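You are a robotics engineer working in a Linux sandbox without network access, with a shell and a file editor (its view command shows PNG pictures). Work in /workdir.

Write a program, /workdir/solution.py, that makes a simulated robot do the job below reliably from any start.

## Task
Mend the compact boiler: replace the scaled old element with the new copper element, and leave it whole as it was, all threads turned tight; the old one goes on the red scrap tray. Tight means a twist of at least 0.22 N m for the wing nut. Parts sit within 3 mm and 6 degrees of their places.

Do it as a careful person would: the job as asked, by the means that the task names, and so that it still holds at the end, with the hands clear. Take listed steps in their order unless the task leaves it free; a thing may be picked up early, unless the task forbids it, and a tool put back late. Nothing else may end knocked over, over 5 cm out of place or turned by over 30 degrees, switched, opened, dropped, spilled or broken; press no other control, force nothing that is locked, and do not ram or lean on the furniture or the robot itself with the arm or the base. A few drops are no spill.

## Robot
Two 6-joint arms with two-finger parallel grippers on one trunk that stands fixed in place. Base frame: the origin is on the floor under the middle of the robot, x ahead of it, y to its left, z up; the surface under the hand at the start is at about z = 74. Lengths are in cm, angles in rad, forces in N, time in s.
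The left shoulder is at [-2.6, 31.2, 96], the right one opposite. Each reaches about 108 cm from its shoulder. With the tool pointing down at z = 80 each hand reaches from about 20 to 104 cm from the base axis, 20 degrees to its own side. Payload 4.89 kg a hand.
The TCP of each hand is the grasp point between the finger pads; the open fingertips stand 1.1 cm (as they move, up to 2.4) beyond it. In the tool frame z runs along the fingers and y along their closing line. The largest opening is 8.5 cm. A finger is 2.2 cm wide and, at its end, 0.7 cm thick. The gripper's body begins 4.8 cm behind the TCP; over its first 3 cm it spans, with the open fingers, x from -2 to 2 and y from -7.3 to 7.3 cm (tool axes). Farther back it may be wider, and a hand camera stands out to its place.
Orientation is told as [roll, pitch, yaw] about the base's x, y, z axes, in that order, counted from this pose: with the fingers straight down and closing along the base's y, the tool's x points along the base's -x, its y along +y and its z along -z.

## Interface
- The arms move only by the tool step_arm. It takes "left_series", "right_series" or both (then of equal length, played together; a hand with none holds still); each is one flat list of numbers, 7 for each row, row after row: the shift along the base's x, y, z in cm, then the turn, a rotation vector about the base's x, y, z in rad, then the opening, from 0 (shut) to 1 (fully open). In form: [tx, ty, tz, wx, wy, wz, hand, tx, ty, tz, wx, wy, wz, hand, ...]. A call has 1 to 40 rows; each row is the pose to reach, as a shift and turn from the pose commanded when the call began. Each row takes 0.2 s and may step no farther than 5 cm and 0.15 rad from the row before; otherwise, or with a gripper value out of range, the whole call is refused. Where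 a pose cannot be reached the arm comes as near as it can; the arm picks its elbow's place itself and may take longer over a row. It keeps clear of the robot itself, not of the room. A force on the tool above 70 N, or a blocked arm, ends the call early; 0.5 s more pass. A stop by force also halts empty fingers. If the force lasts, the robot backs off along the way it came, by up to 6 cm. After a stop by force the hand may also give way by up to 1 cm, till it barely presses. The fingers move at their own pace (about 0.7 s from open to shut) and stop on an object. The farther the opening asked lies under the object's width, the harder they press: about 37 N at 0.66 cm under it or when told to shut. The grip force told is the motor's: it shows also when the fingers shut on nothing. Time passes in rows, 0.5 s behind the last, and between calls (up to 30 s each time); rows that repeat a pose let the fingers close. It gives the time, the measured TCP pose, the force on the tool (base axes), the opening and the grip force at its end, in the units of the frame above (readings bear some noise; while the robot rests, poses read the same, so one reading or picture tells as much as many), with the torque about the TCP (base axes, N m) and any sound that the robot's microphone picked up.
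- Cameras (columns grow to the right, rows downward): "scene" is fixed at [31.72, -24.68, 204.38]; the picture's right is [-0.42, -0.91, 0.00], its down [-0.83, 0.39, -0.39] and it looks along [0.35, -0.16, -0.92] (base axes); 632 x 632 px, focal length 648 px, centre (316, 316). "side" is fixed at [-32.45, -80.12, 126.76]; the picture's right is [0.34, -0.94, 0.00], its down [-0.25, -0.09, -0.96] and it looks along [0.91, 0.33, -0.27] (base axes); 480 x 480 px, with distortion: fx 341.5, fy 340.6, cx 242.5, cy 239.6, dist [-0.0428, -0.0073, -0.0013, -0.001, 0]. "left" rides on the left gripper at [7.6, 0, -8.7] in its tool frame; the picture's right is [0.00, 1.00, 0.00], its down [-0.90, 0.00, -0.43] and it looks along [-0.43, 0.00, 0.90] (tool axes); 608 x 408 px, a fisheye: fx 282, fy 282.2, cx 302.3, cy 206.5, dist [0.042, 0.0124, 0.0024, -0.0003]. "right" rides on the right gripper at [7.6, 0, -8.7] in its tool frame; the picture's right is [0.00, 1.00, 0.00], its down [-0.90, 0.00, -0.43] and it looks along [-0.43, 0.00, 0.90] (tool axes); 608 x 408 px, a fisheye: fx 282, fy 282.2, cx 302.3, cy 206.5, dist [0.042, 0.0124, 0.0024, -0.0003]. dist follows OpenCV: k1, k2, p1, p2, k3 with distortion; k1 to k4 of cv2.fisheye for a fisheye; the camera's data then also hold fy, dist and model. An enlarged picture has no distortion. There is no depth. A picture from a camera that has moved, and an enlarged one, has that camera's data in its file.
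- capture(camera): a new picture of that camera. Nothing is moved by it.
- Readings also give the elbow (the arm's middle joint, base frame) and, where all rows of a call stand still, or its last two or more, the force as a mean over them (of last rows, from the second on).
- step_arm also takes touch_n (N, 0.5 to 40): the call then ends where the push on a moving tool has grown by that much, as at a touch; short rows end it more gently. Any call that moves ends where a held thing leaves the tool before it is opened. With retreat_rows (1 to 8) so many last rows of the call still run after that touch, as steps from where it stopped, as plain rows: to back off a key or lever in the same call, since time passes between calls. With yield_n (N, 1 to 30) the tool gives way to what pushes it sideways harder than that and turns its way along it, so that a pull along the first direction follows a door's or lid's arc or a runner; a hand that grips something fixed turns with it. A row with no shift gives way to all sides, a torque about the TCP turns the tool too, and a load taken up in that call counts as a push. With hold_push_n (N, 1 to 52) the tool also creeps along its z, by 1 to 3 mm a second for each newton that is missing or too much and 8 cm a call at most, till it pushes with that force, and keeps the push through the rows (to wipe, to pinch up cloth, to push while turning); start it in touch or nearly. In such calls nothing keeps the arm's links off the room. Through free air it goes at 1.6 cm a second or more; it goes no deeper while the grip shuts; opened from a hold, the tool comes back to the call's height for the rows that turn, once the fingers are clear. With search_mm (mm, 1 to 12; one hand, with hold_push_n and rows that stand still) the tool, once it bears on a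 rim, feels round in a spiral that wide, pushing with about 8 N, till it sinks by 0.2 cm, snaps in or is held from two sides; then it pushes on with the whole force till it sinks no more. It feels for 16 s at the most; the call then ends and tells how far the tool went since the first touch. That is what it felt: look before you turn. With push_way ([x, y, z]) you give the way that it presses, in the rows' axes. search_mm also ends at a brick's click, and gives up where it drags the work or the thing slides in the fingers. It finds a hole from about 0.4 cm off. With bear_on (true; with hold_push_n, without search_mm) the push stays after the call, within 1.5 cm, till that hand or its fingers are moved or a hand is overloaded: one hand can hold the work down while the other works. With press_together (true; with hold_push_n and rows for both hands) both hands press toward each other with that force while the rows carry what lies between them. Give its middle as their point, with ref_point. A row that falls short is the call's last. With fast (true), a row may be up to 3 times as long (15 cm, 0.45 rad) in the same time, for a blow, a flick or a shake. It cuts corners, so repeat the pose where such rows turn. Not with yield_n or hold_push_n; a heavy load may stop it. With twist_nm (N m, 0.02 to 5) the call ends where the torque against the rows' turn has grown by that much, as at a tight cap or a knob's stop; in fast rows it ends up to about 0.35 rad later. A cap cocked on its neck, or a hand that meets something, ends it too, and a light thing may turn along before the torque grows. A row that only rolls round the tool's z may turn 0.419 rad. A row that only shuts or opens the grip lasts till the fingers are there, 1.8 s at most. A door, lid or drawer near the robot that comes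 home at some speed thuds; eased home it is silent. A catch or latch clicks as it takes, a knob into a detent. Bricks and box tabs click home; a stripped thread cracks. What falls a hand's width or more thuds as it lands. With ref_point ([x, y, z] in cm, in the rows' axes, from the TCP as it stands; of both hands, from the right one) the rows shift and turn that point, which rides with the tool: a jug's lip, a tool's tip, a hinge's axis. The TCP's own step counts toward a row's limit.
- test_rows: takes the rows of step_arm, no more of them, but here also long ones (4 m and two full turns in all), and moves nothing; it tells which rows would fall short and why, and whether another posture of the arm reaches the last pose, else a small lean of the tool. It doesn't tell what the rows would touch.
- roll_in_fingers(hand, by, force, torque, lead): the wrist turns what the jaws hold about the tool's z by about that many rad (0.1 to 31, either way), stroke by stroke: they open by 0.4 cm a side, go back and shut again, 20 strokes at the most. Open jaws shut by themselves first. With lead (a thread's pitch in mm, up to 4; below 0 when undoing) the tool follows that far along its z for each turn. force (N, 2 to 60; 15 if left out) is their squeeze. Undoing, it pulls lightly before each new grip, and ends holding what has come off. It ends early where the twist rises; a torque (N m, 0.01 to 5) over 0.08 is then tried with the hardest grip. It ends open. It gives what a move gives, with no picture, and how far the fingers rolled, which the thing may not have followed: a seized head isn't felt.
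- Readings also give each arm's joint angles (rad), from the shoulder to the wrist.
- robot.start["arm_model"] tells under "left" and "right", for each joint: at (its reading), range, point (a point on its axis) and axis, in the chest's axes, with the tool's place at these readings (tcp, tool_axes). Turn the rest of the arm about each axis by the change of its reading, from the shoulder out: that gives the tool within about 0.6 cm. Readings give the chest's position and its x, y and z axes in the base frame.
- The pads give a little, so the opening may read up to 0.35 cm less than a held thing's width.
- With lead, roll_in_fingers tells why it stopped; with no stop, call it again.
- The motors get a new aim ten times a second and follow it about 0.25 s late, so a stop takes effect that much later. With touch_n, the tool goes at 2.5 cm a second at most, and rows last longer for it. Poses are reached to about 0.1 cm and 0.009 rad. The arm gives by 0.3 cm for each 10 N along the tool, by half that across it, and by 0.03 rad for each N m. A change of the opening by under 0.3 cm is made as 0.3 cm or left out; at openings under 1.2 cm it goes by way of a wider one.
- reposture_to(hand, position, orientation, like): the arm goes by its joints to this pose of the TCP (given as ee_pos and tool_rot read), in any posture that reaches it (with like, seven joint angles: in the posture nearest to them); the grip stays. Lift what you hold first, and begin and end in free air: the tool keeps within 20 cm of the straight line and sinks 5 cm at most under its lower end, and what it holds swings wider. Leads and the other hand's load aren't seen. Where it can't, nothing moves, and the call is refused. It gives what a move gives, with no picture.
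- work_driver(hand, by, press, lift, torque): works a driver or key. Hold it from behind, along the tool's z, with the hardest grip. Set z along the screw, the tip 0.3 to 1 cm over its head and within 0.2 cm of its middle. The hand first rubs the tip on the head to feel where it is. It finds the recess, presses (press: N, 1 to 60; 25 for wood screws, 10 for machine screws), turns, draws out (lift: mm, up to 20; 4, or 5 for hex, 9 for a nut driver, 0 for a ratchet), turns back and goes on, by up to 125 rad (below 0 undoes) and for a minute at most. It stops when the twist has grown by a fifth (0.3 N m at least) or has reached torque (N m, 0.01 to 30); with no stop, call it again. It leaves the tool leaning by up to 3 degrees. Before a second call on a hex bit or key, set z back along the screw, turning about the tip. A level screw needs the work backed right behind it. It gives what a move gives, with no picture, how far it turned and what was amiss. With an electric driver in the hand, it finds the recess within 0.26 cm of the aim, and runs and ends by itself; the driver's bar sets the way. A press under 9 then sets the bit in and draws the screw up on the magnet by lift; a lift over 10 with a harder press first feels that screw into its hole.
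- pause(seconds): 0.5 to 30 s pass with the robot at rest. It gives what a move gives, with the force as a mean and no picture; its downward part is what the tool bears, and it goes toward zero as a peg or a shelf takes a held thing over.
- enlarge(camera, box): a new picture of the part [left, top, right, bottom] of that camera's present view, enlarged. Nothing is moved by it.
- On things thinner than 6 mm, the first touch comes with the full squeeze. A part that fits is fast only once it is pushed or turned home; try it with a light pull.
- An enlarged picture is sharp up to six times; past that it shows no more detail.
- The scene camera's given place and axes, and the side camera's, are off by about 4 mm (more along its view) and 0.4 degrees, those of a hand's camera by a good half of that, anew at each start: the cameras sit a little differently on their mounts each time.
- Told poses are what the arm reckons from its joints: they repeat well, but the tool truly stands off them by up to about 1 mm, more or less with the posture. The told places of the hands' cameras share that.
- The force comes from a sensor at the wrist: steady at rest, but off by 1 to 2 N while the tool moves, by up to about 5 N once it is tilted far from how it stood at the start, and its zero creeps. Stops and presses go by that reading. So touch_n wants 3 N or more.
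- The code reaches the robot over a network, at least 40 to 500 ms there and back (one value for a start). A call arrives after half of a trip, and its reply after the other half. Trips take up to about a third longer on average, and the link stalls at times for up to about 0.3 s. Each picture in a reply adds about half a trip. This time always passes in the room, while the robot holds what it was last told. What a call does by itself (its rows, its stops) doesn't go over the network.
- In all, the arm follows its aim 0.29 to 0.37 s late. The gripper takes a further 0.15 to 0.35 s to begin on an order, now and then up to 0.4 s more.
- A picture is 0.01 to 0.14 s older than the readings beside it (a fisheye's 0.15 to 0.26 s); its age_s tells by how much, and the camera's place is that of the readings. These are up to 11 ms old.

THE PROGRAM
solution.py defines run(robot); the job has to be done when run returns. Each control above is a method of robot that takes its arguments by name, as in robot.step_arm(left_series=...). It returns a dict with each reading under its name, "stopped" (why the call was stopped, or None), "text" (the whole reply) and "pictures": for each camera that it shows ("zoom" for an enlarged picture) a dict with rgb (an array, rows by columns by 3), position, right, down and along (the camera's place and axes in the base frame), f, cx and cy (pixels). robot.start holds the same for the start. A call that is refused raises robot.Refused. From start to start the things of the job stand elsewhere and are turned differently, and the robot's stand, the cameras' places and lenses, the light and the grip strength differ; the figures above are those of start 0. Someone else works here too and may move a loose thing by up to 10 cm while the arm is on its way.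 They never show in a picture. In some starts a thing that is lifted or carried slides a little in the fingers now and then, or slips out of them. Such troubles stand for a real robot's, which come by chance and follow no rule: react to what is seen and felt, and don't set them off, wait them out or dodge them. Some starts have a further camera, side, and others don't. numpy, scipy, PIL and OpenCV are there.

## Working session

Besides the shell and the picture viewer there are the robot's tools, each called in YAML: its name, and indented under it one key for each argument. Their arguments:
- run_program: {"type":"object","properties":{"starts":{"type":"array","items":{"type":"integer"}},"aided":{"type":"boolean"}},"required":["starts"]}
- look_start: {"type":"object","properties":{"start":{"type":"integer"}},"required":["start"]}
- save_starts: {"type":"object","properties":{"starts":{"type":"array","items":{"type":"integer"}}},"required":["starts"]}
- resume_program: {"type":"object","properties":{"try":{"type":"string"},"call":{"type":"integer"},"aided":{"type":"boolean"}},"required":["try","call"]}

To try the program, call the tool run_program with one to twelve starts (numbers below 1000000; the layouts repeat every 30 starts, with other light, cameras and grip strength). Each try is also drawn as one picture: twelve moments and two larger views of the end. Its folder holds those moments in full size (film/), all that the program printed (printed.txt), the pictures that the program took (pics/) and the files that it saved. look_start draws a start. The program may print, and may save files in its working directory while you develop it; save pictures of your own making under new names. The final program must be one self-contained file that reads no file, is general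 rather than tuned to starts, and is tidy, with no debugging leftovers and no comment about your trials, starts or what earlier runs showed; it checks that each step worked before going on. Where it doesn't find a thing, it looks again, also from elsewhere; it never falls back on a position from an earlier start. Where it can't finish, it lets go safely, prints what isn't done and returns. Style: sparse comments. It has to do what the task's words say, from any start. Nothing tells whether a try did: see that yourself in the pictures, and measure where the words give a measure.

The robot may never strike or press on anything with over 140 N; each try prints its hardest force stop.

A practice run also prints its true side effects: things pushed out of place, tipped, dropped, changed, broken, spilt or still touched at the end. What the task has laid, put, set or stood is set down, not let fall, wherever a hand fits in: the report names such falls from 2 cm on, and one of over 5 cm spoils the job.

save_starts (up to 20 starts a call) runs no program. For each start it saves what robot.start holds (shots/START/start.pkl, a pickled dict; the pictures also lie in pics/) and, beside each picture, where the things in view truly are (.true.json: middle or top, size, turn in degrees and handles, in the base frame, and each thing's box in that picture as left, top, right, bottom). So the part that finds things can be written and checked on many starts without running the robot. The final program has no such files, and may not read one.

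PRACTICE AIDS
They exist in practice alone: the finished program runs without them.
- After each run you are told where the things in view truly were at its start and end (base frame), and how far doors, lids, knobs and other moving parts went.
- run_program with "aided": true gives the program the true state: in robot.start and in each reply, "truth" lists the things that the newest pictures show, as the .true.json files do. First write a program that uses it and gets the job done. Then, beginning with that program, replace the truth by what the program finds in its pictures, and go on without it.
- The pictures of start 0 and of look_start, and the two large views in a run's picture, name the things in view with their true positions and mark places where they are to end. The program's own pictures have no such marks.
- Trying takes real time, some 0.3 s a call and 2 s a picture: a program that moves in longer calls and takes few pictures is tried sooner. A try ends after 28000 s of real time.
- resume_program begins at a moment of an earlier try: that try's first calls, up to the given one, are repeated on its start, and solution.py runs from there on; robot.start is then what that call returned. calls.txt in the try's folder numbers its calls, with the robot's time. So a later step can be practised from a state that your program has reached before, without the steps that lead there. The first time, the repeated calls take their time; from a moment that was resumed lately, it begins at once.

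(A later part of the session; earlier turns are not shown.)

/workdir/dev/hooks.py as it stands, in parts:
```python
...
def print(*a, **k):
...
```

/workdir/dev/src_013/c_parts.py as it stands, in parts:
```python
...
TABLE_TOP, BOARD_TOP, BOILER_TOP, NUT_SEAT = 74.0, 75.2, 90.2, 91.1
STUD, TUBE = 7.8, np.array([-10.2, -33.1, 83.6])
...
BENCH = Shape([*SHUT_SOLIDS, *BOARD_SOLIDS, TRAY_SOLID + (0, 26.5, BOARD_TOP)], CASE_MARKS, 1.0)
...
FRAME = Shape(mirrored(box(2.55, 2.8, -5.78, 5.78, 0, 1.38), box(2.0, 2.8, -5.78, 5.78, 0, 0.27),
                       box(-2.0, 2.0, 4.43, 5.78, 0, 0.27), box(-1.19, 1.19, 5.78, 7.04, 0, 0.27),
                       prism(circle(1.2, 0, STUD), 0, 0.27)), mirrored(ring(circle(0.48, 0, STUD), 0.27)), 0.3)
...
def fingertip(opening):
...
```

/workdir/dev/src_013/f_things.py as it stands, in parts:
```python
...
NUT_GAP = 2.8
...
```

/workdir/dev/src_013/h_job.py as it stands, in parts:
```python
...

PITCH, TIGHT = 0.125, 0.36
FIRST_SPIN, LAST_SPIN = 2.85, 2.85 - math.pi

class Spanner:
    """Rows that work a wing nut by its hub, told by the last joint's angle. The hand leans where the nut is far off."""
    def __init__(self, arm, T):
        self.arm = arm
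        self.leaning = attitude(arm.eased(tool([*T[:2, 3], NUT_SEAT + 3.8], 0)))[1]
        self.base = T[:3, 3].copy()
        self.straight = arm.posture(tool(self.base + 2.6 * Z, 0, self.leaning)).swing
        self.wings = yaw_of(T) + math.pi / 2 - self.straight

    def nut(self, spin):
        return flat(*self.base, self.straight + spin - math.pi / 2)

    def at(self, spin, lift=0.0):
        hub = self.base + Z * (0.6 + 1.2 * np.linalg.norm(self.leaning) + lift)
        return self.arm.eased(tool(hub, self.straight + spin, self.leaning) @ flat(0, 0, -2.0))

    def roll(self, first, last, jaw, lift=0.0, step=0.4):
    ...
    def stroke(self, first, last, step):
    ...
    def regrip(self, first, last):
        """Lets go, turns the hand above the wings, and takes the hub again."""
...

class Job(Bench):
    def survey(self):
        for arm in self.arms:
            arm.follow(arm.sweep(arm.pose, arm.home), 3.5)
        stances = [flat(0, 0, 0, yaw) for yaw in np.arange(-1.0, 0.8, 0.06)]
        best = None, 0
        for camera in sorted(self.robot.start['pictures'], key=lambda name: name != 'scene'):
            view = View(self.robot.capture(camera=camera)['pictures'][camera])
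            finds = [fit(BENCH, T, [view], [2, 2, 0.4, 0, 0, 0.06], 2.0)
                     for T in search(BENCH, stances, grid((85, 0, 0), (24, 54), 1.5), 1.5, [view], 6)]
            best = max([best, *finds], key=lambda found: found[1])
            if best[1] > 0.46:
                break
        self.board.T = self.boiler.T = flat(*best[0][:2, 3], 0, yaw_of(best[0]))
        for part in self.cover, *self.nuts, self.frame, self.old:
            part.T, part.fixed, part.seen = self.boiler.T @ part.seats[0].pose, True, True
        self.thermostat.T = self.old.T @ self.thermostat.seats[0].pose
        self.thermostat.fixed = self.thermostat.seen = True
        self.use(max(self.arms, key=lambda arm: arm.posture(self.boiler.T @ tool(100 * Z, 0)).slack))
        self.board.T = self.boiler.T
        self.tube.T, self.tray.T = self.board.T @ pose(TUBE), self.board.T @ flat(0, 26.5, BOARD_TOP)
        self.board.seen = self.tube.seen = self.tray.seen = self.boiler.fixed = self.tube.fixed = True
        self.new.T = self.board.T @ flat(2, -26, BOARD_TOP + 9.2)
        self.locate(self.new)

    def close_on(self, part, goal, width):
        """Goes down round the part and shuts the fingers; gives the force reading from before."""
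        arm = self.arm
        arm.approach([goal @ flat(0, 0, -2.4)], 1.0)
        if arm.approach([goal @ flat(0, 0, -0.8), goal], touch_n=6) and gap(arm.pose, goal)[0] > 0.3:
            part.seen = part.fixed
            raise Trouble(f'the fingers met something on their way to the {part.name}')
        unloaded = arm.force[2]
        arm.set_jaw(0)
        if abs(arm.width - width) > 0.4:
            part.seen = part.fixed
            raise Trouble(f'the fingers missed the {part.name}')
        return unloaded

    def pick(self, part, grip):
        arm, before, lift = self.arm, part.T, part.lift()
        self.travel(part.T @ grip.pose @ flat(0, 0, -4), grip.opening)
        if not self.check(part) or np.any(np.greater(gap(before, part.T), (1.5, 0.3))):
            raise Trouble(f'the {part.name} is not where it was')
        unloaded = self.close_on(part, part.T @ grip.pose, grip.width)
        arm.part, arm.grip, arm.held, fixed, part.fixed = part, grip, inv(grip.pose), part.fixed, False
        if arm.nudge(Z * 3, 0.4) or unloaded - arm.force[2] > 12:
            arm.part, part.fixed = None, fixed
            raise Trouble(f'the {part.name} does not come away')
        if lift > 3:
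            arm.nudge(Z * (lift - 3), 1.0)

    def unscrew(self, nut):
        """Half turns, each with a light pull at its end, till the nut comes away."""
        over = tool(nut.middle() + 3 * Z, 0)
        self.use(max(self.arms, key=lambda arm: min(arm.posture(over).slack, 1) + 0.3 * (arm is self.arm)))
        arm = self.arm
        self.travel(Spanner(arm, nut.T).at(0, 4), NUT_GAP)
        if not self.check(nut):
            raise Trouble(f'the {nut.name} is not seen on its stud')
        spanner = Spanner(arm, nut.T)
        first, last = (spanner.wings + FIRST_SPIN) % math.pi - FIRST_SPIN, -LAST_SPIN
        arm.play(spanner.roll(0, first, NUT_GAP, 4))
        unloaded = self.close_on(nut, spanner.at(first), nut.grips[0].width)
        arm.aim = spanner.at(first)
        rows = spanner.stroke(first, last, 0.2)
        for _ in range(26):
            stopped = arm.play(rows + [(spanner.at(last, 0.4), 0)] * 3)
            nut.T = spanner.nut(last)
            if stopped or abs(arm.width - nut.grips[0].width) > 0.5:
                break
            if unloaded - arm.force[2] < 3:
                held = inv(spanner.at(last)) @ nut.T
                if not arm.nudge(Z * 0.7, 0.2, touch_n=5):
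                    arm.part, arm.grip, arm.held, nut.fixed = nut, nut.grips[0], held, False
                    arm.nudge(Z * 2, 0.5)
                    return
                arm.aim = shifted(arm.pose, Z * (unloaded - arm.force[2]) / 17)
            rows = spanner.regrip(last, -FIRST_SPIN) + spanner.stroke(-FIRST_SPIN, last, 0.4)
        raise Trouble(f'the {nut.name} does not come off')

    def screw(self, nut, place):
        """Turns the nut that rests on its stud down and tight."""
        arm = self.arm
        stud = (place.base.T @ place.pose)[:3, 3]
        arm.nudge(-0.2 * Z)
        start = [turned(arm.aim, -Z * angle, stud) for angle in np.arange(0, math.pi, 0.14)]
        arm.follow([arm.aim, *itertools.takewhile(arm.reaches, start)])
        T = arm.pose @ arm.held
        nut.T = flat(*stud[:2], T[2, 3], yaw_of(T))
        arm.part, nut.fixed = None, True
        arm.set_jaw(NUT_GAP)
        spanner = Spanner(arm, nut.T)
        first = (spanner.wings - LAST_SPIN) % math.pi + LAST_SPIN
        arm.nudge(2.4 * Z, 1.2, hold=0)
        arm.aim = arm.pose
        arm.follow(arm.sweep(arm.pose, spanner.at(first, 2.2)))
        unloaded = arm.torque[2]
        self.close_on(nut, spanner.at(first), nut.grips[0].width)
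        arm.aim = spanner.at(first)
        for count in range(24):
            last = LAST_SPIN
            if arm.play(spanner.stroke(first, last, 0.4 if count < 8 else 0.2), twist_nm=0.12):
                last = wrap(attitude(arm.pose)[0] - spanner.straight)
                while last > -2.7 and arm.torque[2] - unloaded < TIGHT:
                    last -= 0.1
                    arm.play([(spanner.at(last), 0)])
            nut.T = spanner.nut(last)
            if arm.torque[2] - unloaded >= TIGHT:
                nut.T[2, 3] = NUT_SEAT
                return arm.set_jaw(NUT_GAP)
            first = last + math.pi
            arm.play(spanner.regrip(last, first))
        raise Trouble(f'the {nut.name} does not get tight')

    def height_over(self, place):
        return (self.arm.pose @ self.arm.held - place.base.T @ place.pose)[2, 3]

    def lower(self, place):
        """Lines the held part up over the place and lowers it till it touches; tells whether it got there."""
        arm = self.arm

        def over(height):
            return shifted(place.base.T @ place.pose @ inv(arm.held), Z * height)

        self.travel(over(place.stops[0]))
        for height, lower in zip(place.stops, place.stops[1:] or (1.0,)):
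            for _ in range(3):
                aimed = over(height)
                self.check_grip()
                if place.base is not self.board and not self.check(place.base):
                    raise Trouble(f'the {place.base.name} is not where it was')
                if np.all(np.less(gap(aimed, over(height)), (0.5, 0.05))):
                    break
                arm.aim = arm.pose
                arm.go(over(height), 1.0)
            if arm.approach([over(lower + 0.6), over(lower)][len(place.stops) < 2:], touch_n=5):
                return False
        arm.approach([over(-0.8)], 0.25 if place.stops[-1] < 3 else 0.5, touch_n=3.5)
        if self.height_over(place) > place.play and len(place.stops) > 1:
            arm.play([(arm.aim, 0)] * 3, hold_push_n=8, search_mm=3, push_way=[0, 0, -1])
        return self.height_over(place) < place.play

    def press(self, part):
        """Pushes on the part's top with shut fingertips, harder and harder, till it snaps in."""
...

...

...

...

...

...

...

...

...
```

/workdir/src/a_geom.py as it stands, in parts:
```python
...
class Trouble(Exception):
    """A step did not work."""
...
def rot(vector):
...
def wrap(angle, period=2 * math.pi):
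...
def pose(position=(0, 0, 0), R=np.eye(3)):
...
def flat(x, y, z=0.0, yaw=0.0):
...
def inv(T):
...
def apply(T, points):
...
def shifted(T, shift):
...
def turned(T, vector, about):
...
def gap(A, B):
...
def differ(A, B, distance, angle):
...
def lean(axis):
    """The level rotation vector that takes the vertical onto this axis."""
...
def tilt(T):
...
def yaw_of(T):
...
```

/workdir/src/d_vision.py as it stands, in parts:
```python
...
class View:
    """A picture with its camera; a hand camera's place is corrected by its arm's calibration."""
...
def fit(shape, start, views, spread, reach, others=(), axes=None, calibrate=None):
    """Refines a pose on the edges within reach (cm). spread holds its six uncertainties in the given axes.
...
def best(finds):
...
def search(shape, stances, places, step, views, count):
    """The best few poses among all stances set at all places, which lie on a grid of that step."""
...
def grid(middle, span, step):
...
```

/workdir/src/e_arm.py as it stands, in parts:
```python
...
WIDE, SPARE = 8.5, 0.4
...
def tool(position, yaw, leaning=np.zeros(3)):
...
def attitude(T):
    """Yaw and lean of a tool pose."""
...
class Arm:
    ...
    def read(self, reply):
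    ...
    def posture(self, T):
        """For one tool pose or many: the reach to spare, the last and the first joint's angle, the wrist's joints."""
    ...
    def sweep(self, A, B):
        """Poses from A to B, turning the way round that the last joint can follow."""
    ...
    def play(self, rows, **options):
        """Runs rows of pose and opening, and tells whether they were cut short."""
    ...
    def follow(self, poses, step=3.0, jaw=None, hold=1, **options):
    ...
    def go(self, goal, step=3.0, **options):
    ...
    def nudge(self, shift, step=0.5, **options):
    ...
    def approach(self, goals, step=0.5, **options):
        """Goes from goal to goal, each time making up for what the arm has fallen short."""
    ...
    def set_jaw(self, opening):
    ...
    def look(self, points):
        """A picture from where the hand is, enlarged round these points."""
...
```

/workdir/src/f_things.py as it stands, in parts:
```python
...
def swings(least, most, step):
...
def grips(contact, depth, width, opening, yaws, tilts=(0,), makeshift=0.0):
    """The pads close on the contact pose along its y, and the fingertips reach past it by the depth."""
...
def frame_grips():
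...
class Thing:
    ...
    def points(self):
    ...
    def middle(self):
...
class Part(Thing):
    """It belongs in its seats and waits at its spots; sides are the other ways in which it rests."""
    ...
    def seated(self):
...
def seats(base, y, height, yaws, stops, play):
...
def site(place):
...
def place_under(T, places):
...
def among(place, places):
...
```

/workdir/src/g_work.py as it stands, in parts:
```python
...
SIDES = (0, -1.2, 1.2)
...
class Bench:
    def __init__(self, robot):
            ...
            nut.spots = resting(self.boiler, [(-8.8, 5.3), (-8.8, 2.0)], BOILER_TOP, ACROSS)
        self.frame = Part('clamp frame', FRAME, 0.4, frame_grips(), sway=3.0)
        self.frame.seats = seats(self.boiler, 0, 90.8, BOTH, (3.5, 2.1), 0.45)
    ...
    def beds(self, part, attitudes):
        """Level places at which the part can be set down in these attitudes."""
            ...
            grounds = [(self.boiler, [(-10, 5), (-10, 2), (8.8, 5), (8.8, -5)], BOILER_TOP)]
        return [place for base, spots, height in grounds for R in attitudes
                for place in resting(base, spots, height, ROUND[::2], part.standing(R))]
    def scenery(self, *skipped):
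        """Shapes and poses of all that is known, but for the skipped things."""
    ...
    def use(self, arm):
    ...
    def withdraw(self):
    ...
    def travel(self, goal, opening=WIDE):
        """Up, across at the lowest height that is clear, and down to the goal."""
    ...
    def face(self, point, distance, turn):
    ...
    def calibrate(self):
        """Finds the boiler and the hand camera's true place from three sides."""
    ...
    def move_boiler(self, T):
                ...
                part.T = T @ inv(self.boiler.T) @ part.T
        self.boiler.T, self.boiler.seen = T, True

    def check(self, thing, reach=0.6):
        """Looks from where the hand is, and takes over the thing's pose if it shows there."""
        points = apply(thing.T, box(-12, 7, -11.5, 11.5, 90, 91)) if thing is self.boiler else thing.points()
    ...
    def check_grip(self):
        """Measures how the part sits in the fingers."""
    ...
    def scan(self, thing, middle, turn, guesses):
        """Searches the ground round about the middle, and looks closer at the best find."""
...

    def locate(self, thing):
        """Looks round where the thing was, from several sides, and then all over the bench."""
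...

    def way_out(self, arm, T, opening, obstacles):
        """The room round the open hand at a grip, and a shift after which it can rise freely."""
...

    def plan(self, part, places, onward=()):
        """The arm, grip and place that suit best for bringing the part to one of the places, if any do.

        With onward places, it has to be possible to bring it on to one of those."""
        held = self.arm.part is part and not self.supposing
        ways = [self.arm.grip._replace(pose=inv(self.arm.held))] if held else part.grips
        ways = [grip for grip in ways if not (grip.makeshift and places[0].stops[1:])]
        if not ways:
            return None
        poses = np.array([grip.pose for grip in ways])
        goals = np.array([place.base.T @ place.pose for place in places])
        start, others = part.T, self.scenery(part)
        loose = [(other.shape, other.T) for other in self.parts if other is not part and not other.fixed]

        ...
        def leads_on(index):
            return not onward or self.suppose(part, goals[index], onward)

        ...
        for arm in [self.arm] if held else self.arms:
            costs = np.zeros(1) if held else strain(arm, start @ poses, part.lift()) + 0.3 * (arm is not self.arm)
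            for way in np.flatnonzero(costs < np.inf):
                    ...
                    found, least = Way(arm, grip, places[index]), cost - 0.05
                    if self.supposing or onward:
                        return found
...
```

```bash
cd /workdir && python - <<'P'
def sub(f,a,b,n=1):
    s=open(f).read(); assert s.count(a)>=1,(f,a); 
    if n==1: assert s.count(a)==1,(f,a,s.count(a))
    open(f,'w').write(s.replace(a,b))
f='src/g_work.py'
sub(f,'''        self.boiler.T, self.boiler.seen = T, True
''','''        self.boiler.T, self.boiler.seen = T, True
        if self.tube.T is None or differ(self.board.T, T, 0.8, 0.04):
            self.board.T, self.tube.T = T, T @ pose(TUBE)
''')
s=open(f).read()
a=s.index('    def locate(self, thing):'); b=s.index('    def way_out(')
s=s[:a]+'''    def spot(self, thing, turn):
        """Searches for a thing that has kept its height and stands upright."""
        if not self.face(thing.middle(), 17 + thing.shape.radius, turn):
            return False
        if self.check(thing, 1.0) or thing is not self.boiler:
            return thing.seen
        view, before = self.arm.look(thing.points()), thing.T
        starts = search(thing.shape, [before @ flat(0, 0, 0, yaw) for yaw in swings(0, 0.6, 0.06)],
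                        grid((0, 0, 0), 11, 0.6), 0.6, [view], 6)
        T, seen = best(fit(thing.shape, T, [view], [1, 1, 0, 0, 0, 0.1], 1.5) for T in starts)
        if seen > 0.6 * thing.least:
            self.move_boiler(T)
            self.calibrate()
        return thing.seen

    def locate(self, thing):
        """Looks round where the thing was, from several sides, and then all over the bench."""
        thing.seen, middle, part = False, thing.middle(), isinstance(thing, Part)
        if thing.fixed and any(self.spot(thing, turn) for turn in SIDES):
            return
        place = part and place_under(thing.T, thing.seats + thing.spots)
        tiles = apply(self.board.T, [(x, y, 0) for x in (-12, 10) for y in (-54, -32, -10, 12, 34)])
        tiles = sorted(tiles, key=lambda tile: np.linalg.norm((tile - middle)[:2]))
        areas = [*((middle, turn) for turn in (0, -1.8, 1.8)), *((tile, 0) for tile in tiles)]
        if thing is self.tube:
            self.locate(self.boiler)
        if thing in (self.boiler, self.tube) or not any(self.scan(thing, *area, [site(place)] if place else []) for area in areas):
            thing.least *= 0.85
            raise Trouble(f'the {thing.name} was not found')
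        thing.fixed = part and thing.seated()

'''+s[b:]
open(f,'w').write(s)
sub(f,'''    def plan(self, part, places, onward=()):
        """The arm, grip and place that suit best for bringing the part to one of the places, if any do.

        With onward places, it has to be possible to bring it on to one of those."""
        held = self.arm.part is part and not self.supposing
''','''    def plan(self, part, places, onward=(), supposed=None):
        """The arm, grip and place that suit best for bringing the part to one of the places, if any do.

        With lists of onward places, it has to be possible to bring it on to one of those."""
        held = self.arm.part is part and supposed is None
''')
sub(f,'''        ways = [grip for grip in ways if not (grip.makeshift and places[0].stops[1:])]
''','''        ways = [grip for grip in ways if places and not (grip.makeshift and places[0].stops[1:])]
''')
sub(f,'''        goals = np.array([place.base.T @ place.pose for place in places])
        start, others = part.T, self.scenery(part)
''','''        goals, others = np.array([site(place) for place in places]), self.scenery(part)
        start = part.T if supposed is None else supposed
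''')
sub(f,'''            return not onward or self.suppose(part, goals[index], onward)''','''            return not onward or any(self.plan(part, more, supposed=goals[index]) for more in onward)''')
sub(f,'part.lift())','part.lift(start))')
sub(f,'''                    if self.supposing or onward:''','''                    if onward or supposed is not None:''')
sub(f,'''        self.frame = Part('clamp frame', FRAME, 0.4, frame_grips(), sway=3.0)''','''        self.frame = Part('clamp frame', FRAME, 0.4, frame_grips(), sway=3.0, sides=[rot(Y * math.pi)])''')
sub(f,'''        return [place for base, spots, height in grounds for R in attitudes''','''        if part is self.frame:
            grounds = [(self.boiler, [(-8.8, -9.0), (-8.8, 9.0)], BOILER_TOP)]
        return [place for base, spots, height in grounds for R in attitudes''')

f='src/h_job.py'
s=open(f).read()
a=s.index('class Job(Bench):')
s=s[:a]+'''class Job(Bench):
    def survey(self):
        for arm in self.arms:
            arm.follow(arm.sweep(arm.pose, arm.home), 3.5)
        stances = [flat(0, 0, 0, yaw) for yaw in np.arange(-1.0, 0.8, 0.06)]
        finds = []
        for camera in sorted(self.robot.start['pictures'], key=lambda name: name != 'scene'):
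            view = View(self.robot.capture(camera=camera)['pictures'][camera])
            finds += [fit(BENCH, T, [view], [2, 2, 0.4, 0, 0, 0.06], 2.0)
                      for T in search(BENCH, stances, grid((85, 0, 0), (24, 54), 1.5), 1.5, [view], 6)]
            T, seen = best(finds)
            if seen > 0.46:
                break
        self.board.T = self.boiler.T = flat(*T[:2, 3], 0, yaw_of(T))
        for part in self.cover, *self.nuts, self.frame, self.old, self.thermostat:
            part.T, part.fixed = site(part.seats[0]), True
        self.use(max(self.arms, key=lambda arm: arm.posture(self.boiler.T @ tool(100 * Z, 0)).slack))
        self.tray.T = self.board.T @ flat(0, 26.5, BOARD_TOP)
        self.new.T, self.new.seen = self.board.T @ flat(2, -26, BOARD_TOP + 9.2), False

    def find(self, *things):
        for thing in things:
            if not thing.seen:
                self.locate(thing)

    def suspect(self, point):
        """Has the loose parts near this point looked for again."""
        for part in self.parts:
            if not part.fixed and part is not self.arm.part and np.linalg.norm(part.middle() - point) < 12 + part.shape.radius:
                part.seen = False

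    def close_on(self, part, goal, width, out):
        """Comes in round the part and shuts the fingers; gives the force reading from before."""
        arm = self.arm
        arm.approach([shifted(goal, 0.6 * out)], 1.0)
        if arm.approach([shifted(goal, 0.2 * out), goal], touch_n=6) and gap(arm.pose, goal)[0] > 0.3:
            self.suspect(part.middle())
            raise Trouble(f'the fingers met something on their way to the {part.name}')
        unloaded = arm.force[2]
        arm.set_jaw(0)
        if abs(arm.width - width) > min(0.4, 0.7 * width):
            part.seen = False
            raise Trouble(f'the fingers missed the {part.name}')
        return unloaded

    def pick(self, part, grip):
        arm, before, lift = self.arm, part.T, part.lift(part.T)
        out = self.way_out(arm, part.T @ grip.pose, grip.opening, self.scenery())[1]
        self.travel(shifted(part.T @ grip.pose, out), grip.opening)
        if not self.check(part) or differ(before, part.T, 0.6, 0.15):
            raise Trouble(f'the {part.name} is not where it was')
        part.misses.append(grip.pose)
        unloaded = self.close_on(part, part.T @ grip.pose, grip.width, out)
        arm.part, arm.grip, arm.held, part.fixed = part, grip, inv(grip.pose), False
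        if arm.nudge(Z * 3, 0.4) or unloaded - arm.force[2] > 12:
            arm.part, part.fixed = None, bool(place_under(part.T, part.seats))
            arm.go(part.T @ grip.pose, 1.0)
            raise Trouble(f'the {part.name} does not come away')
        if lift > 3:
            arm.nudge(Z * (lift - 3), 1.0)
        part.misses.clear()

    def engage(self, nut, lowest):
        """Takes the nut on its stud by the hub, with the last joint less than half a turn above that angle."""
        over = tool(nut.middle() + 3 * Z, 0)
        self.use(max(self.arms, key=lambda arm: min(arm.posture(over).slack, 1) + 0.3 * (arm is self.arm)))
        arm, spanner = self.arm, Spanner(self.arm, nut.T)
        self.travel(spanner.at(lowest + QUARTER, 4), NUT_GAP)
        if not self.check(nut) or not self.check(self.boiler) or not nut.seated():
            nut.seen = False
            raise Trouble(f'the {nut.name} is not seen on its stud')
        spanner = Spanner(arm, nut.T)
        first = (spanner.wings - lowest) % math.pi + lowest
        arm.play(spanner.roll(lowest + QUARTER, first, NUT_GAP, 4))
        spanner.idle_torque = arm.torque[2]
        spanner.idle_force = self.close_on(nut, spanner.at(first), HUB, 4 * Z)
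        arm.aim = spanner.at(first)
        return spanner, first

    def unscrew(self, nut):
        """Half turns, each with a light pull at its end, till the nut comes away."""
        spanner, first = self.engage(nut, -FIRST_SPIN)
        arm, last = self.arm, -LAST_SPIN
        rows = spanner.stroke(first, last, 0.2)
        for _ in range(26):
            stopped = arm.play(rows + [(spanner.at(last, 0.4), 0)] * 3)
            nut.T = spanner.nut(last)
            if stopped or abs(arm.width - HUB) > 0.5:
                break
            if spanner.pull() < 3:
                held = inv(spanner.at(last)) @ nut.T
                if not arm.nudge(Z * 0.7, 0.2, touch_n=5):
                    arm.part, arm.grip, arm.held, nut.fixed = nut, nut.grips[0], held, False
                    arm.nudge(Z * 2, 0.5)
                    return
                arm.aim = shifted(arm.pose, Z * spanner.pull() / STIFFNESS)
            rows = spanner.regrip(last, -FIRST_SPIN) + spanner.stroke(-FIRST_SPIN, last, 0.4)
        raise Trouble(f'the {nut.name} does not come off')

    def start_thread(self, nut, stud):
        """Gives the held nut that rests on its stud a first turn."""
        arm = self.arm
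        arm.nudge(-0.2 * Z)
        turn = [turned(arm.aim, -Z * angle, stud) for angle in np.arange(0, math.pi, 0.14)]
        arm.follow([arm.aim, *itertools.takewhile(arm.reaches, turn)])
        T = arm.pose @ arm.held
        nut.T = flat(*stud[:2], min(T[2, 3], NUT_SEAT + THREAD), yaw_of(T))

    def tighten(self, nut):
        """Half turns till the twist rises, then small steps till it is tight."""
        self.find(nut)
        if not nut.fixed:
            self.bring(nut, nut.seats)
        spanner, first = self.engage(nut, LAST_SPIN)
        arm = self.arm
        for _ in range(24):
            last = LAST_SPIN
            if arm.play(spanner.stroke(first, last, 0.4 if spanner.base[2] > NUT_SEAT + 0.25 else 0.15), twist_nm=0.12):
                last = wrap(attitude(arm.pose)[0] - spanner.straight)
                while last > -2.7 and 0.06 < spanner.twist() < TIGHT:
                    last -= 0.1
                    arm.play([(spanner.at(last), 0)])
            nut.T = spanner.nut(last)
            if spanner.twist() >= TIGHT or abs(arm.width - HUB) > 0.5:
                break
            first = last + math.pi
            arm.play(spanner.regrip(last, first))
        tight = spanner.twist() >= TIGHT and nut.T[2, 3] < NUT_SEAT + THREAD / 2
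        self.back_off()
        if not tight:
            self.bring(nut, nut.seats)
            raise Trouble(f'the {nut.name} did not get tight')
        nut.T[2, 3] = NUT_SEAT

    def height_over(self, place):
        return (self.arm.pose @ self.arm.held - site(place))[2, 3]

    def lower(self, place):
        """Lines the held part up over the place and lowers it till it touches; tells whether it got there."""
        arm = self.arm

        def over(height):
            return shifted(site(place) @ inv(arm.held), Z * height)

        self.travel(over(place.stops[0]))
        for height, lower in zip(place.stops, place.stops[1:] or (1.0,)):
            for _ in range(3):
                aimed = over(height)
                self.check_grip()
                if place.base is not self.board and not self.check(place.base):
                    raise Trouble(f'the {place.base.name} is not where it was')
                if differ(aimed, over(height), 3.0, 0.25):
                    raise Trouble(f'the {arm.part.name} has shifted against its place')
                if not differ(aimed, over(height), 0.5, 0.05):
                    break
                arm.aim = arm.pose
                arm.go(over(height), 1.0)
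            if arm.approach([over(lower + 0.6), over(lower)][len(place.stops) < 2:], touch_n=5):
                return False
        arm.approach([over(-0.8)], 0.25 if place.stops[-1] < 3 else 0.5, touch_n=3.5)
        if self.height_over(place) > place.play and len(place.stops) > 1:
            arm.play([(arm.aim, 0)] * 3, hold_push_n=8, search_mm=3, push_way=[0, 0, -1])
        return self.height_over(place) < place.play

    def press(self, part):
        """Pushes on the part's top with shut fingertips, harder and harder, till it snaps in."""
        arm = self.arm
        top = apply(part.T, Z * (part.shape.high[2] + fingertip(0)))
        arm.go(tool(top + Z, attitude(arm.pose)[0]), 1.0)
        arm.set_jaw(0)
        unloaded = arm.force[2]
        arm.nudge(-1.8 * Z, 0.25, touch_n=4)
        for _ in range(9):
            if 'snap' in arm.sounds or arm.force[2] - unloaded > 50:
                break
            arm.nudge(-0.45 * Z, 0.25, hold=0)
        arm.nudge(Z * (3 + (arm.force[2] - unloaded) / STIFFNESS), 1.0)
        arm.set_jaw(part.grips[0].opening)
        if 'snap' not in arm.sounds:
            raise Trouble(f'the {part.name} does not snap in')

    def put(self, place):
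        arm, part, grip = self.arm, self.arm.part, self.arm.grip
        fasten = among(place, part.seats)
        arm.sounds.clear()
        if not self.lower(place):
            arm.aim = arm.pose
            arm.nudge(Z * max(place.stops[0] - self.height_over(place), 0), 0.7)
            self.suspect(part.middle())
            raise Trouble(f'the {part.name} does not go into its place')
        T, goal = arm.pose @ arm.held, site(place)
        part.T = shifted(turned(T, -lean(T[:3, :3] @ goal[2, :3]), T[:3, 3]), Z * (goal - T)[2, 3])
        if fasten and part.fastening == 'thread':
            self.start_thread(part, goal[:3, 3])
        arm.part, part.fixed = None, fasten
        self.back_off(grip.opening)
        if fasten and part.fastening == 'snap' and 'snap' not in arm.sounds:
            self.press(part)
        part.seen = not grip.makeshift and tilt(goal) < 0.1 and self.check(part)
        self.find(part)
        if differ(part.T, goal, 2.5, np.inf) or tilt(inv(goal) @ part.T) > 0.3 or part.fixed != fasten:
            raise Trouble(f'the {part.name} has not stayed where it was put')
        if fasten and not part.fastening and self.check(self.boiler) and differ(part.T, site(place), 0.22, 0.07):
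            raise Trouble(f'the {part.name} sits askew')

    def back_off(self, opening=None):
        """Opens fingers that carry nothing, and draws them back."""
        arm = self.arm
        if arm and not arm.part:
            arm.aim = arm.pose
            if arm.jaw == 0:
                arm.set_jaw(opening or min(WIDE, max(arm.width + 1.3, NUT_GAP)))
            arm.aim = arm.pose
            arm.nudge(self.way_out(arm, arm.pose, arm.jaw, self.scenery())[1], 1.0, touch_n=10)

    def let_go(self):
        """Sets down what the hand still holds, and takes the hand away."""
        arm = self.arm
        try:
            if arm.part:
                self.put(self.way(arm.part, arm.part.spots).place)
        except Trouble:
            if arm.part:
                arm.nudge(-40 * Z, 0.5, touch_n=4)
                arm.part = None
        self.back_off()
        self.withdraw()

    def way(self, part, places):
        """Straight to the places if that can be done, a part to be refitted the way round it was; else by a station."""
        stations = [part.spots, self.beds(part, [np.eye(3)] * bool(part.period))]
        choices = [(places[:1], ())] * (places is part.seats and part in (self.cover, self.thermostat, self.frame))
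        choices += [(places, ()), *((station, [places]) for station in stations),
                    (self.beds(part, part.sides), [places, *stations])]
        choices += [(station, ()) for station in (*stations, self.beds(part, part.sides)) if self.arm.part is part]
        way = next(filter(None, (self.plan(part, *choice) for choice in choices)), None)
        if not way:
            self.suspect(part.middle())
            raise Trouble(f'no hand can move the {part.name}')
        return way

    def bring(self, part, places):
        """Takes the part to one of the places, by way of stations where need be."""
        for _ in range(4):
            self.find(*self.parts, places[0].base)
            if part.fixed and part.fastening == 'thread':
                self.unscrew(part)
            elif self.arm.part is not part:
                arm, grip, _ = self.way(part, places)
                self.use(arm)
                self.pick(part, grip)
            place = self.way(part, places).place
            self.put(place)
            if among(place, places):
                return
        raise Trouble(f'the {part.name} cannot be turned the right way up')

    def remove(self, part):
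        self.bring(part, part.spots)

    def refit(self, part):
        self.bring(part, part.seats)

    def renew(self):
        self.refit(self.new)
        turn = flat(0, 0, 0, yaw_of(inv(self.new.T) @ self.boiler.T))
        self.thermostat.seats = [seat._replace(base=self.new, pose=turn @ seat.pose) for seat in self.thermostat.seats]

    def free_tube(self):
        self.find(self.new)
        if not self.plan(self.thermostat, self.thermostat.spots):
            self.remove(self.new)

    def steps(self):
        yield 'find the boiler', self.survey
        yield 'take the cover off', self.remove, self.cover
        yield 'look into the boiler', self.calibrate
        yield 'make room at the tube', self.free_tube
        for part in self.thermostat, *self.nuts, self.frame:
            yield f'take the {part.name} off', self.remove, part
        yield 'put the old element on the scrap tray', self.bring, self.old, self.scrap
        yield 'fit the new element', self.renew
        yield 'fit the clamp frame', self.refit, self.frame
        for nut in self.nuts:
            yield f'screw the {nut.name} on', self.tighten, nut
        yield f'tighten the {self.nuts[0].name} once more', self.tighten, self.nuts[0]
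        for part in self.thermostat, self.cover:
            yield f'fit the {part.name}', self.refit, part
        yield 'take the hands away', self.withdraw

    def persist(self, action, *things):
        for _ in range(ATTEMPTS - 1):
            try:
                return action(*things)
            except Trouble as trouble:
                print(f'Trying again: {trouble}.')
                self.back_off()
        return action(*things)


def run(robot):
    job = Job(robot)
    steps = list(job.steps())
    for index, (_, *step) in enumerate(steps):
        try:
            job.persist(*step)
        except (Trouble, robot.Refused) as trouble:
            print(f'Stopped: {trouble}. Not done: {"; ".join(name for name, *_ in steps[index:])}.')
            with contextlib.suppress(Trouble, robot.Refused):
                if job.arm:
                    job.let_go()
            return
    print('The boiler is mended.')
'''
s=s.replace("PITCH, TIGHT = 0.125, 0.36\n","PITCH, THREAD, TIGHT, STIFFNESS, ATTEMPTS = 0.125, 0.8, 0.36, 17, 10\n")
s=s.replace('''        self.wings = yaw_of(T) + math.pi / 2 - self.straight
''','''        self.wings = yaw_of(T) + math.pi / 2 - self.straight
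        self.idle_force = self.idle_torque = 0.0

    def pull(self):
        return self.idle_force - self.arm.force[2]

    def twist(self):
        return self.arm.torque[2] - self.idle_torque
''')
open(f,'w').write(s)
P
grep -n "screw\|twist_nm" runs/013_start0/log.txt | head -60 | cut -c1-220
```

```text
57:[  51  102.2] >> unscrew left wing nut
91:[  81  220.7] >> unscrew right wing nut
229:[ 195  471.6] >> screw left wing nut ('boiler', array([ 0. ,  7.8, 91.1]))
239:[ 205  495.6]    r n=4 {'twist_nm': 0.12} p=[-0.    7.81 94.46] r=[ 0.   -0.   -0.24] f=[-3.2  1.7  0.4] tz=0.05 w=1.48 g=36.6 
241:[ 207  503.6]    r n=8 {'twist_nm': 0.12} p=[-0.07  7.76 94.39] r=[ 0.   -0.   -0.25] f=[-3.5  2.   0.6] tz=0.04 w=1.48 g=36.7 
243:[ 209  511.9]    r n=8 {'twist_nm': 0.12} p=[-0.07  7.75 94.31] r=[ 0.   -0.01 -0.25] f=[-3.6  1.6  0.4] tz=0.04 w=1.48 g=37.0 
245:[ 211  519.8]    r n=8 {'twist_nm': 0.12} p=[-0.05  7.77 94.27] r=[ 0.   -0.   -0.25] f=[-3.   1.5  0.3] tz=0.05 w=1.48 g=36.4 
247:[ 213  527.9]    r n=8 {'twist_nm': 0.12} p=[-0.02  7.78 94.22] r=[ 0.   -0.01 -0.24] f=[-0.4  0.6  0.5] tz=0.02 w=1.48 g=37.1 
249:[ 215  535.8]    r n=8 {'twist_nm': 0.12} p=[ 0.    7.78 94.15] r=[ 0.   -0.01 -0.25] f=[-0.4  0.4  0.1] tz=0.04 w=1.48 g=36.9 
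251:[ 217  543.7]    r n=8 {'twist_nm': 0.12} p=[ 0.    7.78 94.13] r=[ 0.   -0.01 -0.24] f=[0.  0.4 0.9] tz=0.04 w=1.48 g=37.3 
253:[ 219  551.6]    r n=8 {'twist_nm': 0.12} p=[ 0.01  7.8  94.05] r=[-0.   -0.01 -0.24] f=[0.  0.5 0.5] tz=0.05 w=1.48 g=37.1 
255:[ 221  562.5]    r n=16 {'twist_nm': 0.12} p=[ 0.01  7.79 94.01] r=[-0.   -0.01 -0.24] f=[-0.3  0.4  0.4] tz=0.02 w=1.48 g=37.1 
257:[ 223  572.0]    r n=16 {'twist_nm': 0.12} p=[ 0.    7.78 93.9 ] r=[ 0.   -0.01 -0.24] f=[0.  1.1 0.2] tz=0.01 w=1.48 g=36.8 
259:[ 225  581.2]    r n=16 {'twist_nm': 0.12} p=[ 0.02  7.78 93.86] r=[ 0.   -0.   -0.24] f=[-0.3  1.4  0. ] tz=0.04 w=1.48 g=36.9 
261:[ 227  590.0]    r n=16 {'twist_nm': 0.12} p=[ 0.    7.75 93.86] r=[ 0.   -0.01  0.99] f=[-0.2  0.3  0.9] tz=-0.07 w=1.48 g=36.7 stopped in row 11 (right hand): the torque grew by the amount asked; the commanded pose
290:[ 251  619.7] >> screw right wing nut ('boiler', array([ 0. , -7.8, 91.1]))
300:[ 261  644.1]    r n=4 {'twist_nm': 0.12} p=[ 0.01 -7.79 94.44] r=[-0.    0.   -0.42] f=[-0.4  0.3  0.3] tz=0.04 w=1.48 g=36.4 
302:[ 263  651.8]    r n=8 {'twist_nm': 0.12} p=[-0.05 -7.81 94.42] r=[-0.    0.   -0.42] f=[-4.1  0.4  1. ] tz=0.04 w=1.48 g=37.2 
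304:[ 265  659.5]    r n=8 {'twist_nm': 0.12} p=[-0.07 -7.8  94.34] r=[-0.    0.01 -0.42] f=[-3.6  1.1  0.9] tz=0.05 w=1.48 g=36.7 
306:[ 267  667.6]    r n=8 {'twist_nm': 0.12} p=[-0.04 -7.8  94.24] r=[-0.    0.01 -0.42] f=[-3.3  0.9  0.3] tz=0.07 w=1.48 g=37.1 
308:[ 269  674.9]    r n=8 {'twist_nm': 0.12} p=[-0.07 -7.79 94.16] r=[-0.    0.01 -0.42] f=[-3.6  1.1  0.3] tz=0.07 w=1.48 g=36.6 
310:[ 271  682.6]    r n=8 {'twist_nm': 0.12} p=[-0.08 -7.8  94.13] r=[-0.    0.01 -0.43] f=[-2.6  0.9  0.4] tz=0.04 w=1.48 g=36.8 
312:[ 273  689.8]    r n=8 {'twist_nm': 0.12} p=[-0.05 -7.81 94.08] r=[-0.    0.   -0.42] f=[-3.2  1.2  0.8] tz=0.05 w=1.48 g=36.6 
314:[ 275  698.0]    r n=8 {'twist_nm': 0.12} p=[-0.01 -7.79 94.03] r=[-0.    0.01 -0.42] f=[-3.2  1.3  0.6] tz=0.05 w=1.48 g=36.6 
316:[ 277  707.5]    r n=16 {'twist_nm': 0.12} p=[-0.   -7.8  93.94] r=[-0.    0.   -0.42] f=[-2.7  1.2  0.4] tz=0.04 w=1.48 g=36.5 
318:[ 279  717.4]    r n=16 {'twist_nm': 0.12} p=[-0.02 -7.79 93.87] r=[-0.01  0.01 -0.42] f=[-3.1  1.2  0.5] tz=0.05 w=1.48 g=36.9 
320:[ 281  727.2]    r n=16 {'twist_nm': 0.12} p=[-0.02 -7.81 93.82] r=[-0.    0.   -0.42] f=[0.4 0.8 0.2] tz=0.03 w=1.48 g=36.3 
322:[ 283  735.2]    r n=16 {'twist_nm': 0.12} p=[-0.02 -7.84 93.8 ] r=[-0.    0.    0.86] f=[0.  0.5 0.6] tz=-0.16 w=1.48 g=36.9 stopped in row 12 (right hand): the torque grew by the amount asked; the commanded pose is
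```

```bash
cd /workdir && sed -n '215,272p;320,335p' runs/013_start0/log.txt | cut -c1-190
```

```text
[ 185  448.0]    r n=4 {'touch_n': 6} p=[-8.72  5.49 93.63] r=[ 0.    0.01 -0.56] f=[-0.2  0.6  0.7] tz=0.01 w=2.8 g=0.1 
[ 186  449.1]    r n=2 {'touch_n': 6} p=[-8.72  5.43 92.8 ] r=[-0.01 -0.01 -0.57] f=[-0.2  0.7  0.6] tz=0.03 w=2.8 g=0.0 
[ 187  450.5]    r n=1  p=[-8.71  5.41 92.79] r=[-0.01 -0.01 -0.57] f=[-0.2  0.7  0.2] tz=0.02 w=1.48 g=36.7 
[ 188  452.9]    r n=9  p=[-8.72  5.41 95.72] r=[-0.01 -0.01 -0.57] f=[-0.5  0.4 -0.4] tz=0.01 w=1.48 g=37.0 
[ 188  452.9] >> put ('boiler', array([ 0. ,  7.8, 91.1]))
[ 188  452.9] >> lower ('boiler', array([ 0. ,  7.8, 91.1]))
[ 189  457.1]    r n=17  p=[ 0.06  7.83 97.02] r=[-0.    0.    0.97] f=[-0.7  0.5  0.2] tz=0.01 w=1.48 g=36.5 
[ 190  457.1] check_grip left wing nut: seen 0.81 at [ 0.07  7.8  94.5 ] yaw 0.3 moved [-0.01 -0.02  0.08] ERR [ 0.01 -0.05  0.05] yaw -0.2 tilt 0.6/1 
[ 191  457.1] check boiler: seen 0.74 at [ 0.   -0.02 -0.  ] yaw -0.0 moved [-0.02 -0.01  0.  ] ERR [-1.03  0.62  0.3 ] yaw 0.4 tilt 0.0/0 
[ 192  458.8]    r n=3 {'touch_n': 5} p=[-0.06  7.8  96.04] r=[ 0.   -0.01  0.97] f=[-0.5  0.1  0.5] tz=0.01 w=1.48 g=36.9 
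[ 193  459.8]    r n=2 {'touch_n': 5} p=[ 0.08  7.75 95.4 ] r=[-0.01 -0.01  0.96] f=[-0.4  0.8  0. ] tz=0.01 w=1.48 g=36.7 
[ 194  461.2]    r n=11 {'touch_n': 3.5} p=[ 0.02  7.77 95.07] r=[-0.01 -0.01  0.96] f=[-0.5  0.9 -0.2] tz=0.02 w=1.48 g=36.9 stopped in row 4 (right hand): the force on the tool changed by 
[ 195  471.6]    r n=3 {'hold_push_n': 8, 'search_mm': 3, 'push_way': [0, 0, -1]} p=[-0.06  7.77 94.4 ] r=[-0.02 -0.02  0.97] f=[-0.1  0.4  0.5] tz=0.01 w=1.48 g=37.1 the right tool went sin
[ 195  471.6] << lower True height 0.78 ERR [ 0.02 -0.01  0.04] yaw 0.7 tilt 1.2/0
[ 195  471.6] >> screw left wing nut ('boiler', array([ 0. ,  7.8, 91.1]))
[ 196  472.6]    r n=2  p=[-0.06  7.77 94.4 ] r=[-0.02 -0.02  0.97] f=[-0.8  0.5  3.9] tz=0.0 w=1.48 g=36.7 
[ 197  480.8]    r n=38  p=[ 0.03  7.79 94.36] r=[-0.02 -0.02 -2.11] f=[0.3 0.7 3. ] tz=0.04 w=1.48 g=36.1 
[ 198  482.1]    r n=1  p=[ 0.03  7.81 94.24] r=[-0.02 -0.02 -2.11] f=[-0.1  0.8  0.2] tz=0.01 w=2.8 g=0.1 
[ 199  483.3]    r n=3  p=[ 0.07  7.83 96.59] r=[-0.02 -0.02 -2.11] f=[-0.1  0.8 -0.9] tz=-0.01 w=2.8 g=0.1 
[ 200  489.4]    r n=27  p=[-0.01  7.76 96.69] r=[ 0.   -0.    1.03] f=[-0.2  0.4 -0.1] tz=0.01 w=2.8 g=0.0 
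[ 201  490.2]    r n=1  p=[ 0.    7.73 96.8 ] r=[0.   0.01 1.04] f=[-0.6  0.1 -0.1] tz=0.0 w=2.8 g=0.0 
[ 202  491.6]    r n=4 {'touch_n': 6} p=[-0.01  7.86 95.21] r=[0.   0.   1.03] f=[-0.5  0.2  0.3] tz=0.03 w=2.8 g=0.1 
[ 203  492.7]    r n=2 {'touch_n': 6} p=[ 0.02  7.79 94.5 ] r=[0.   0.   1.03] f=[-0.5  0.6  0.5] tz=0.03 w=2.8 g=0.1 
[ 204  494.1]    r n=1  p=[ 0.01  7.79 94.49] r=[ 0.   -0.01  1.03] f=[-0.9  1.2  0. ] tz=0.03 w=1.48 g=37.1 
[ 205  495.6]    r n=4 {'twist_nm': 0.12} p=[-0.    7.81 94.46] r=[ 0.   -0.   -0.24] f=[-3.2  1.7  0.4] tz=0.05 w=1.48 g=36.6 
[ 206  501.0]    r n=18  p=[ 0.04  7.84 94.49] r=[ 0.   -0.01  2.9 ] f=[0.5 2.5 0.3] tz=0.02 w=1.48 g=37.0 
[ 207  503.6]    r n=8 {'twist_nm': 0.12} p=[-0.07  7.76 94.39] r=[ 0.   -0.   -0.25] f=[-3.5  2.   0.6] tz=0.04 w=1.48 g=36.7 
[ 208  508.9]    r n=18  p=[ 0.05  7.81 94.38] r=[ 0.   -0.01  2.9 ] f=[1.  2.4 0.2] tz=0.01 w=1.48 g=37.2 
[ 209  511.9]    r n=8 {'twist_nm': 0.12} p=[-0.07  7.75 94.31] r=[ 0.   -0.01 -0.25] f=[-3.6  1.6  0.4] tz=0.04 w=1.48 g=37.0 
[ 210  516.8]    r n=18  p=[ 0.04  7.82 94.35] r=[-0.   -0.01  2.9 ] f=[0.6 2.5 0.3] tz=0.01 w=1.48 g=36.6 
[ 211  519.8]    r n=8 {'twist_nm': 0.12} p=[-0.05  7.77 94.27] r=[ 0.   -0.   -0.25] f=[-3.   1.5  0.3] tz=0.05 w=1.48 g=36.4 
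[ 212  524.9]    r n=18  p=[ 0.03  7.8  94.27] r=[ 0.   -0.01  2.9 ] f=[0.5 1.9 0.2] tz=0.02 w=1.48 g=37.0 
[ 213  527.9]    r n=8 {'twist_nm': 0.12} p=[-0.02  7.78 94.22] r=[ 0.   -0.01 -0.24] f=[-0.4  0.6  0.5] tz=0.02 w=1.48 g=37.1 
[ 214  533.1]    r n=18  p=[ 0.02  7.79 94.22] r=[-0.   -0.01  2.9 ] f=[0.3 1.8 0.6] tz=0.03 w=1.48 g=37.0 
[ 215  535.8]    r n=8 {'twist_nm': 0.12} p=[ 0.    7.78 94.15] r=[ 0.   -0.01 -0.25] f=[-0.4  0.4  0.1] tz=0.04 w=1.48 g=36.9 
[ 216  541.1]    r n=18  p=[ 0.03  7.79 94.2 ] r=[ 0.   -0.01  2.9 ] f=[0.9 2.2 0.4] tz=0.01 w=1.48 g=37.7 
[ 217  543.7]    r n=8 {'twist_nm': 0.12} p=[ 0.    7.78 94.13] r=[ 0.   -0.01 -0.24] f=[0.  0.4 0.9] tz=0.04 w=1.48 g=37.3 
[ 218  549.0]    r n=18  p=[ 0.02  7.78 94.11] r=[-0.   -0.01  2.9 ] f=[0.2 2.  0.4] tz=0.03 w=1.48 g=36.8 
[ 219  551.6]    r n=8 {'twist_nm': 0.12} p=[ 0.01  7.8  94.05] r=[-0.   -0.01 -0.24] f=[0.  0.5 0.5] tz=0.05 w=1.48 g=37.1 
[ 220  556.7]    r n=18  p=[ 0.    7.78 94.08] r=[-0.   -0.01  2.9 ] f=[0.8 2.4 0.8] tz=0.0 w=1.48 g=37.1 
[ 221  562.5]    r n=16 {'twist_nm': 0.12} p=[ 0.01  7.79 94.01] r=[-0.   -0.01 -0.24] f=[-0.3  0.4  0.4] tz=0.02 w=1.48 g=37.1 
[ 222  567.8]    r n=18  p=[-0.    7.78 93.97] r=[-0.   -0.01  2.9 ] f=[0.7 2.8 0.6] tz=0.02 w=1.48 g=37.1 
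[ 223  572.0]    r n=16 {'twist_nm': 0.12} p=[ 0.    7.78 93.9 ] r=[ 0.   -0.01 -0.24] f=[0.  1.1 0.2] tz=0.01 w=1.48 g=36.8 
[ 224  576.9]    r n=18  p=[-0.    7.78 93.92] r=[ 0.   -0.01  2.9 ] f=[0.  0.8 0.7] tz=0.02 w=1.48 g=36.5 
[ 225  581.2]    r n=16 {'twist_nm': 0.12} p=[ 0.02  7.78 93.86] r=[ 0.   -0.   -0.24] f=[-0.3  1.4  0. ] tz=0.04 w=1.48 g=36.9 
[ 226  586.5]    r n=18  p=[ 0.03  7.79 93.89] r=[ 0.   -0.01  2.9 ] f=[0.  0.6 0.4] tz=0.0 w=1.48 g=36.8 
[ 227  590.0]    r n=16 {'twist_nm': 0.12} p=[ 0.    7.75 93.86] r=[ 0.   -0.01  0.99] f=[-0.2  0.3  0.9] tz=-0.07 w=1.48 g=36.7 stopped in row 11 (right hand): the torque grew by the amount
[ 228  590.8]    r n=1  p=[ 0.    7.77 93.86] r=[-0.   0.   0.9] f=[0.2 0.3 3.1] tz=0.18 w=1.48 g=37.0 
[ 229  591.6]    r n=1  p=[-0.01  7.76 93.85] r=[-0.   0.   0.8] f=[0.1 0.1 2.9] tz=0.25 w=1.48 g=36.8 
[ 230  592.5]    r n=1  p=[-0.01  7.76 93.85] r=[-0.  -0.   0.7] f=[0.2 0.6 2.9] tz=0.34 w=1.52 g=36.4 
[ 231  593.3]    r n=1  p=[-0.01  7.76 93.85] r=[-0.   -0.    0.61] f=[-0.2  0.2  2.8] tz=0.36 w=1.52 g=37.0 
[ 232  594.1]    r n=1  p=[-0.02  7.75 93.85] r=[-0.   -0.    0.51] f=[-0.4 -0.1  2.9] tz=0.27 w=1.56 g=37.3 
[ 233  595.0]    r n=1  p=[-0.02  7.75 93.84] r=[-0.   -0.    0.41] f=[-0.3  0.3  3.1] tz=0.26 w=1.6 g=36.4 
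[ 234  595.8]    r n=1  p=[-0.02  7.75 93.83] r=[-0.  -0.   0.3] f=[-0.4  0.3  3. ] tz=0.19 w=1.6 g=36.5 
[ 235  596.6]    r n=1  p=[-0.02  7.75 93.82] r=[-0.   -0.    0.21] f=[0.5 0.  3.2] tz=0.39 w=1.6 g=37.1 
[ 236  597.9]    r n=1  p=[-0.    7.78 93.72] r=[-0.  -0.   0.2] f=[0.1 0.1 0.1] tz=0.01 w=2.8 g=0.1 
[ 237  599.5]    r n=5  p=[-0.    7.78 97.74] r=[-0.  -0.   0.2] f=[ 0.1  0.2 -0.4] tz=-0.01 w=2.8 g=0.0 
[ 238  599.5] check left wing nut: seen 0.83 at [ 0.02  7.8  91.1 ] yaw -15.6 moved [0.03 0.01 0.  ] ERR [ 0.07 -0.02 -0.05] yaw -0.1 tilt 0.0/0 
[ 281  727.2]    r n=16 {'twist_nm': 0.12} p=[-0.02 -7.81 93.82] r=[-0.    0.   -0.42] f=[0.4 0.8 0.2] tz=0.03 w=1.48 g=36.3 
[ 282  732.5]    r n=18  p=[ 0.03 -7.82 93.83] r=[-0.    0.    2.72] f=[ 0.2 -0.3  0.5] tz=0.03 w=1.48 g=36.7 
[ 283  735.2]    r n=16 {'twist_nm': 0.12} p=[-0.02 -7.84 93.8 ] r=[-0.    0.    0.86] f=[0.  0.5 0.6] tz=-0.16 w=1.48 g=36.9 stopped in row 12 (right hand): the torque grew by the amount as
[ 284  736.1]    r n=1  p=[-0.01 -7.83 93.8 ] r=[-0.    0.    0.78] f=[ 0.4 -0.2  0.5] tz=0.23 w=1.48 g=36.2 
[ 285  736.9]    r n=1  p=[-0.02 -7.82 93.8 ] r=[-0.    0.    0.68] f=[ 0.5 -0.3  0.6] tz=0.29 w=1.52 g=36.7 
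[ 286  737.8]    r n=1  p=[-0.02 -7.82 93.8 ] r=[-0.    0.    0.58] f=[-0.1  0.5  0.2] tz=0.31 w=1.52 g=37.4 
[ 287  738.6]    r n=1  p=[-0.01 -7.82 93.79] r=[-0.    0.    0.47] f=[0.  0.  0.8] tz=0.28 w=1.56 g=36.6 
[ 288  739.4]    r n=1  p=[-0.01 -7.82 93.79] r=[-0.    0.    0.37] f=[-0.3  0.3  0.4] tz=0.2 w=1.6 g=36.9 
[ 289  740.3]    r n=1  p=[-0.01 -7.82 93.79] r=[-0.    0.    0.27] f=[0.2 0.  0.8] tz=0.18 w=1.6 g=36.4 
[ 290  741.1]    r n=1  p=[ 0.   -7.81 93.79] r=[-0.    0.    0.18] f=[0.4 0.1 0.2] tz=0.37 w=1.6 g=36.9 
[ 291  742.0]    r n=1  p=[ 0.   -7.81 93.79] r=[-0.    0.    0.08] f=[-0.3 -0.7  1.2] tz=0.44 w=1.6 g=37.1 
[ 292  743.4]    r n=1  p=[ 0.   -7.81 93.79] r=[-0.    0.    0.06] f=[-0.1  0.5  0.4] tz=0.01 w=2.8 g=0.1 
[ 293  745.0]    r n=5  p=[-0.   -7.8  97.73] r=[-0.    0.    0.06] f=[ 0.1  0.4 -0.3] tz=-0.02 w=2.8 g=0.0 
[ 294  745.0] check right wing nut: seen 0.81 at [ 0.05 -7.74 91.1 ] yaw -22.6 moved [0.06 0.01 0.  ] ERR [ 0.06 -0.04 -0.05] yaw -0.2 tilt 0.0/0 
[ 294  745.0] >> pick thermostat 
[ 295  750.6]    r n=17  p=[-10.26 -32.91  89.91] r=[ 0.   -0.01 -0.34] f=[-0.1  0.   0. ] tz=0.02 w=5.6 g=0.0 
```

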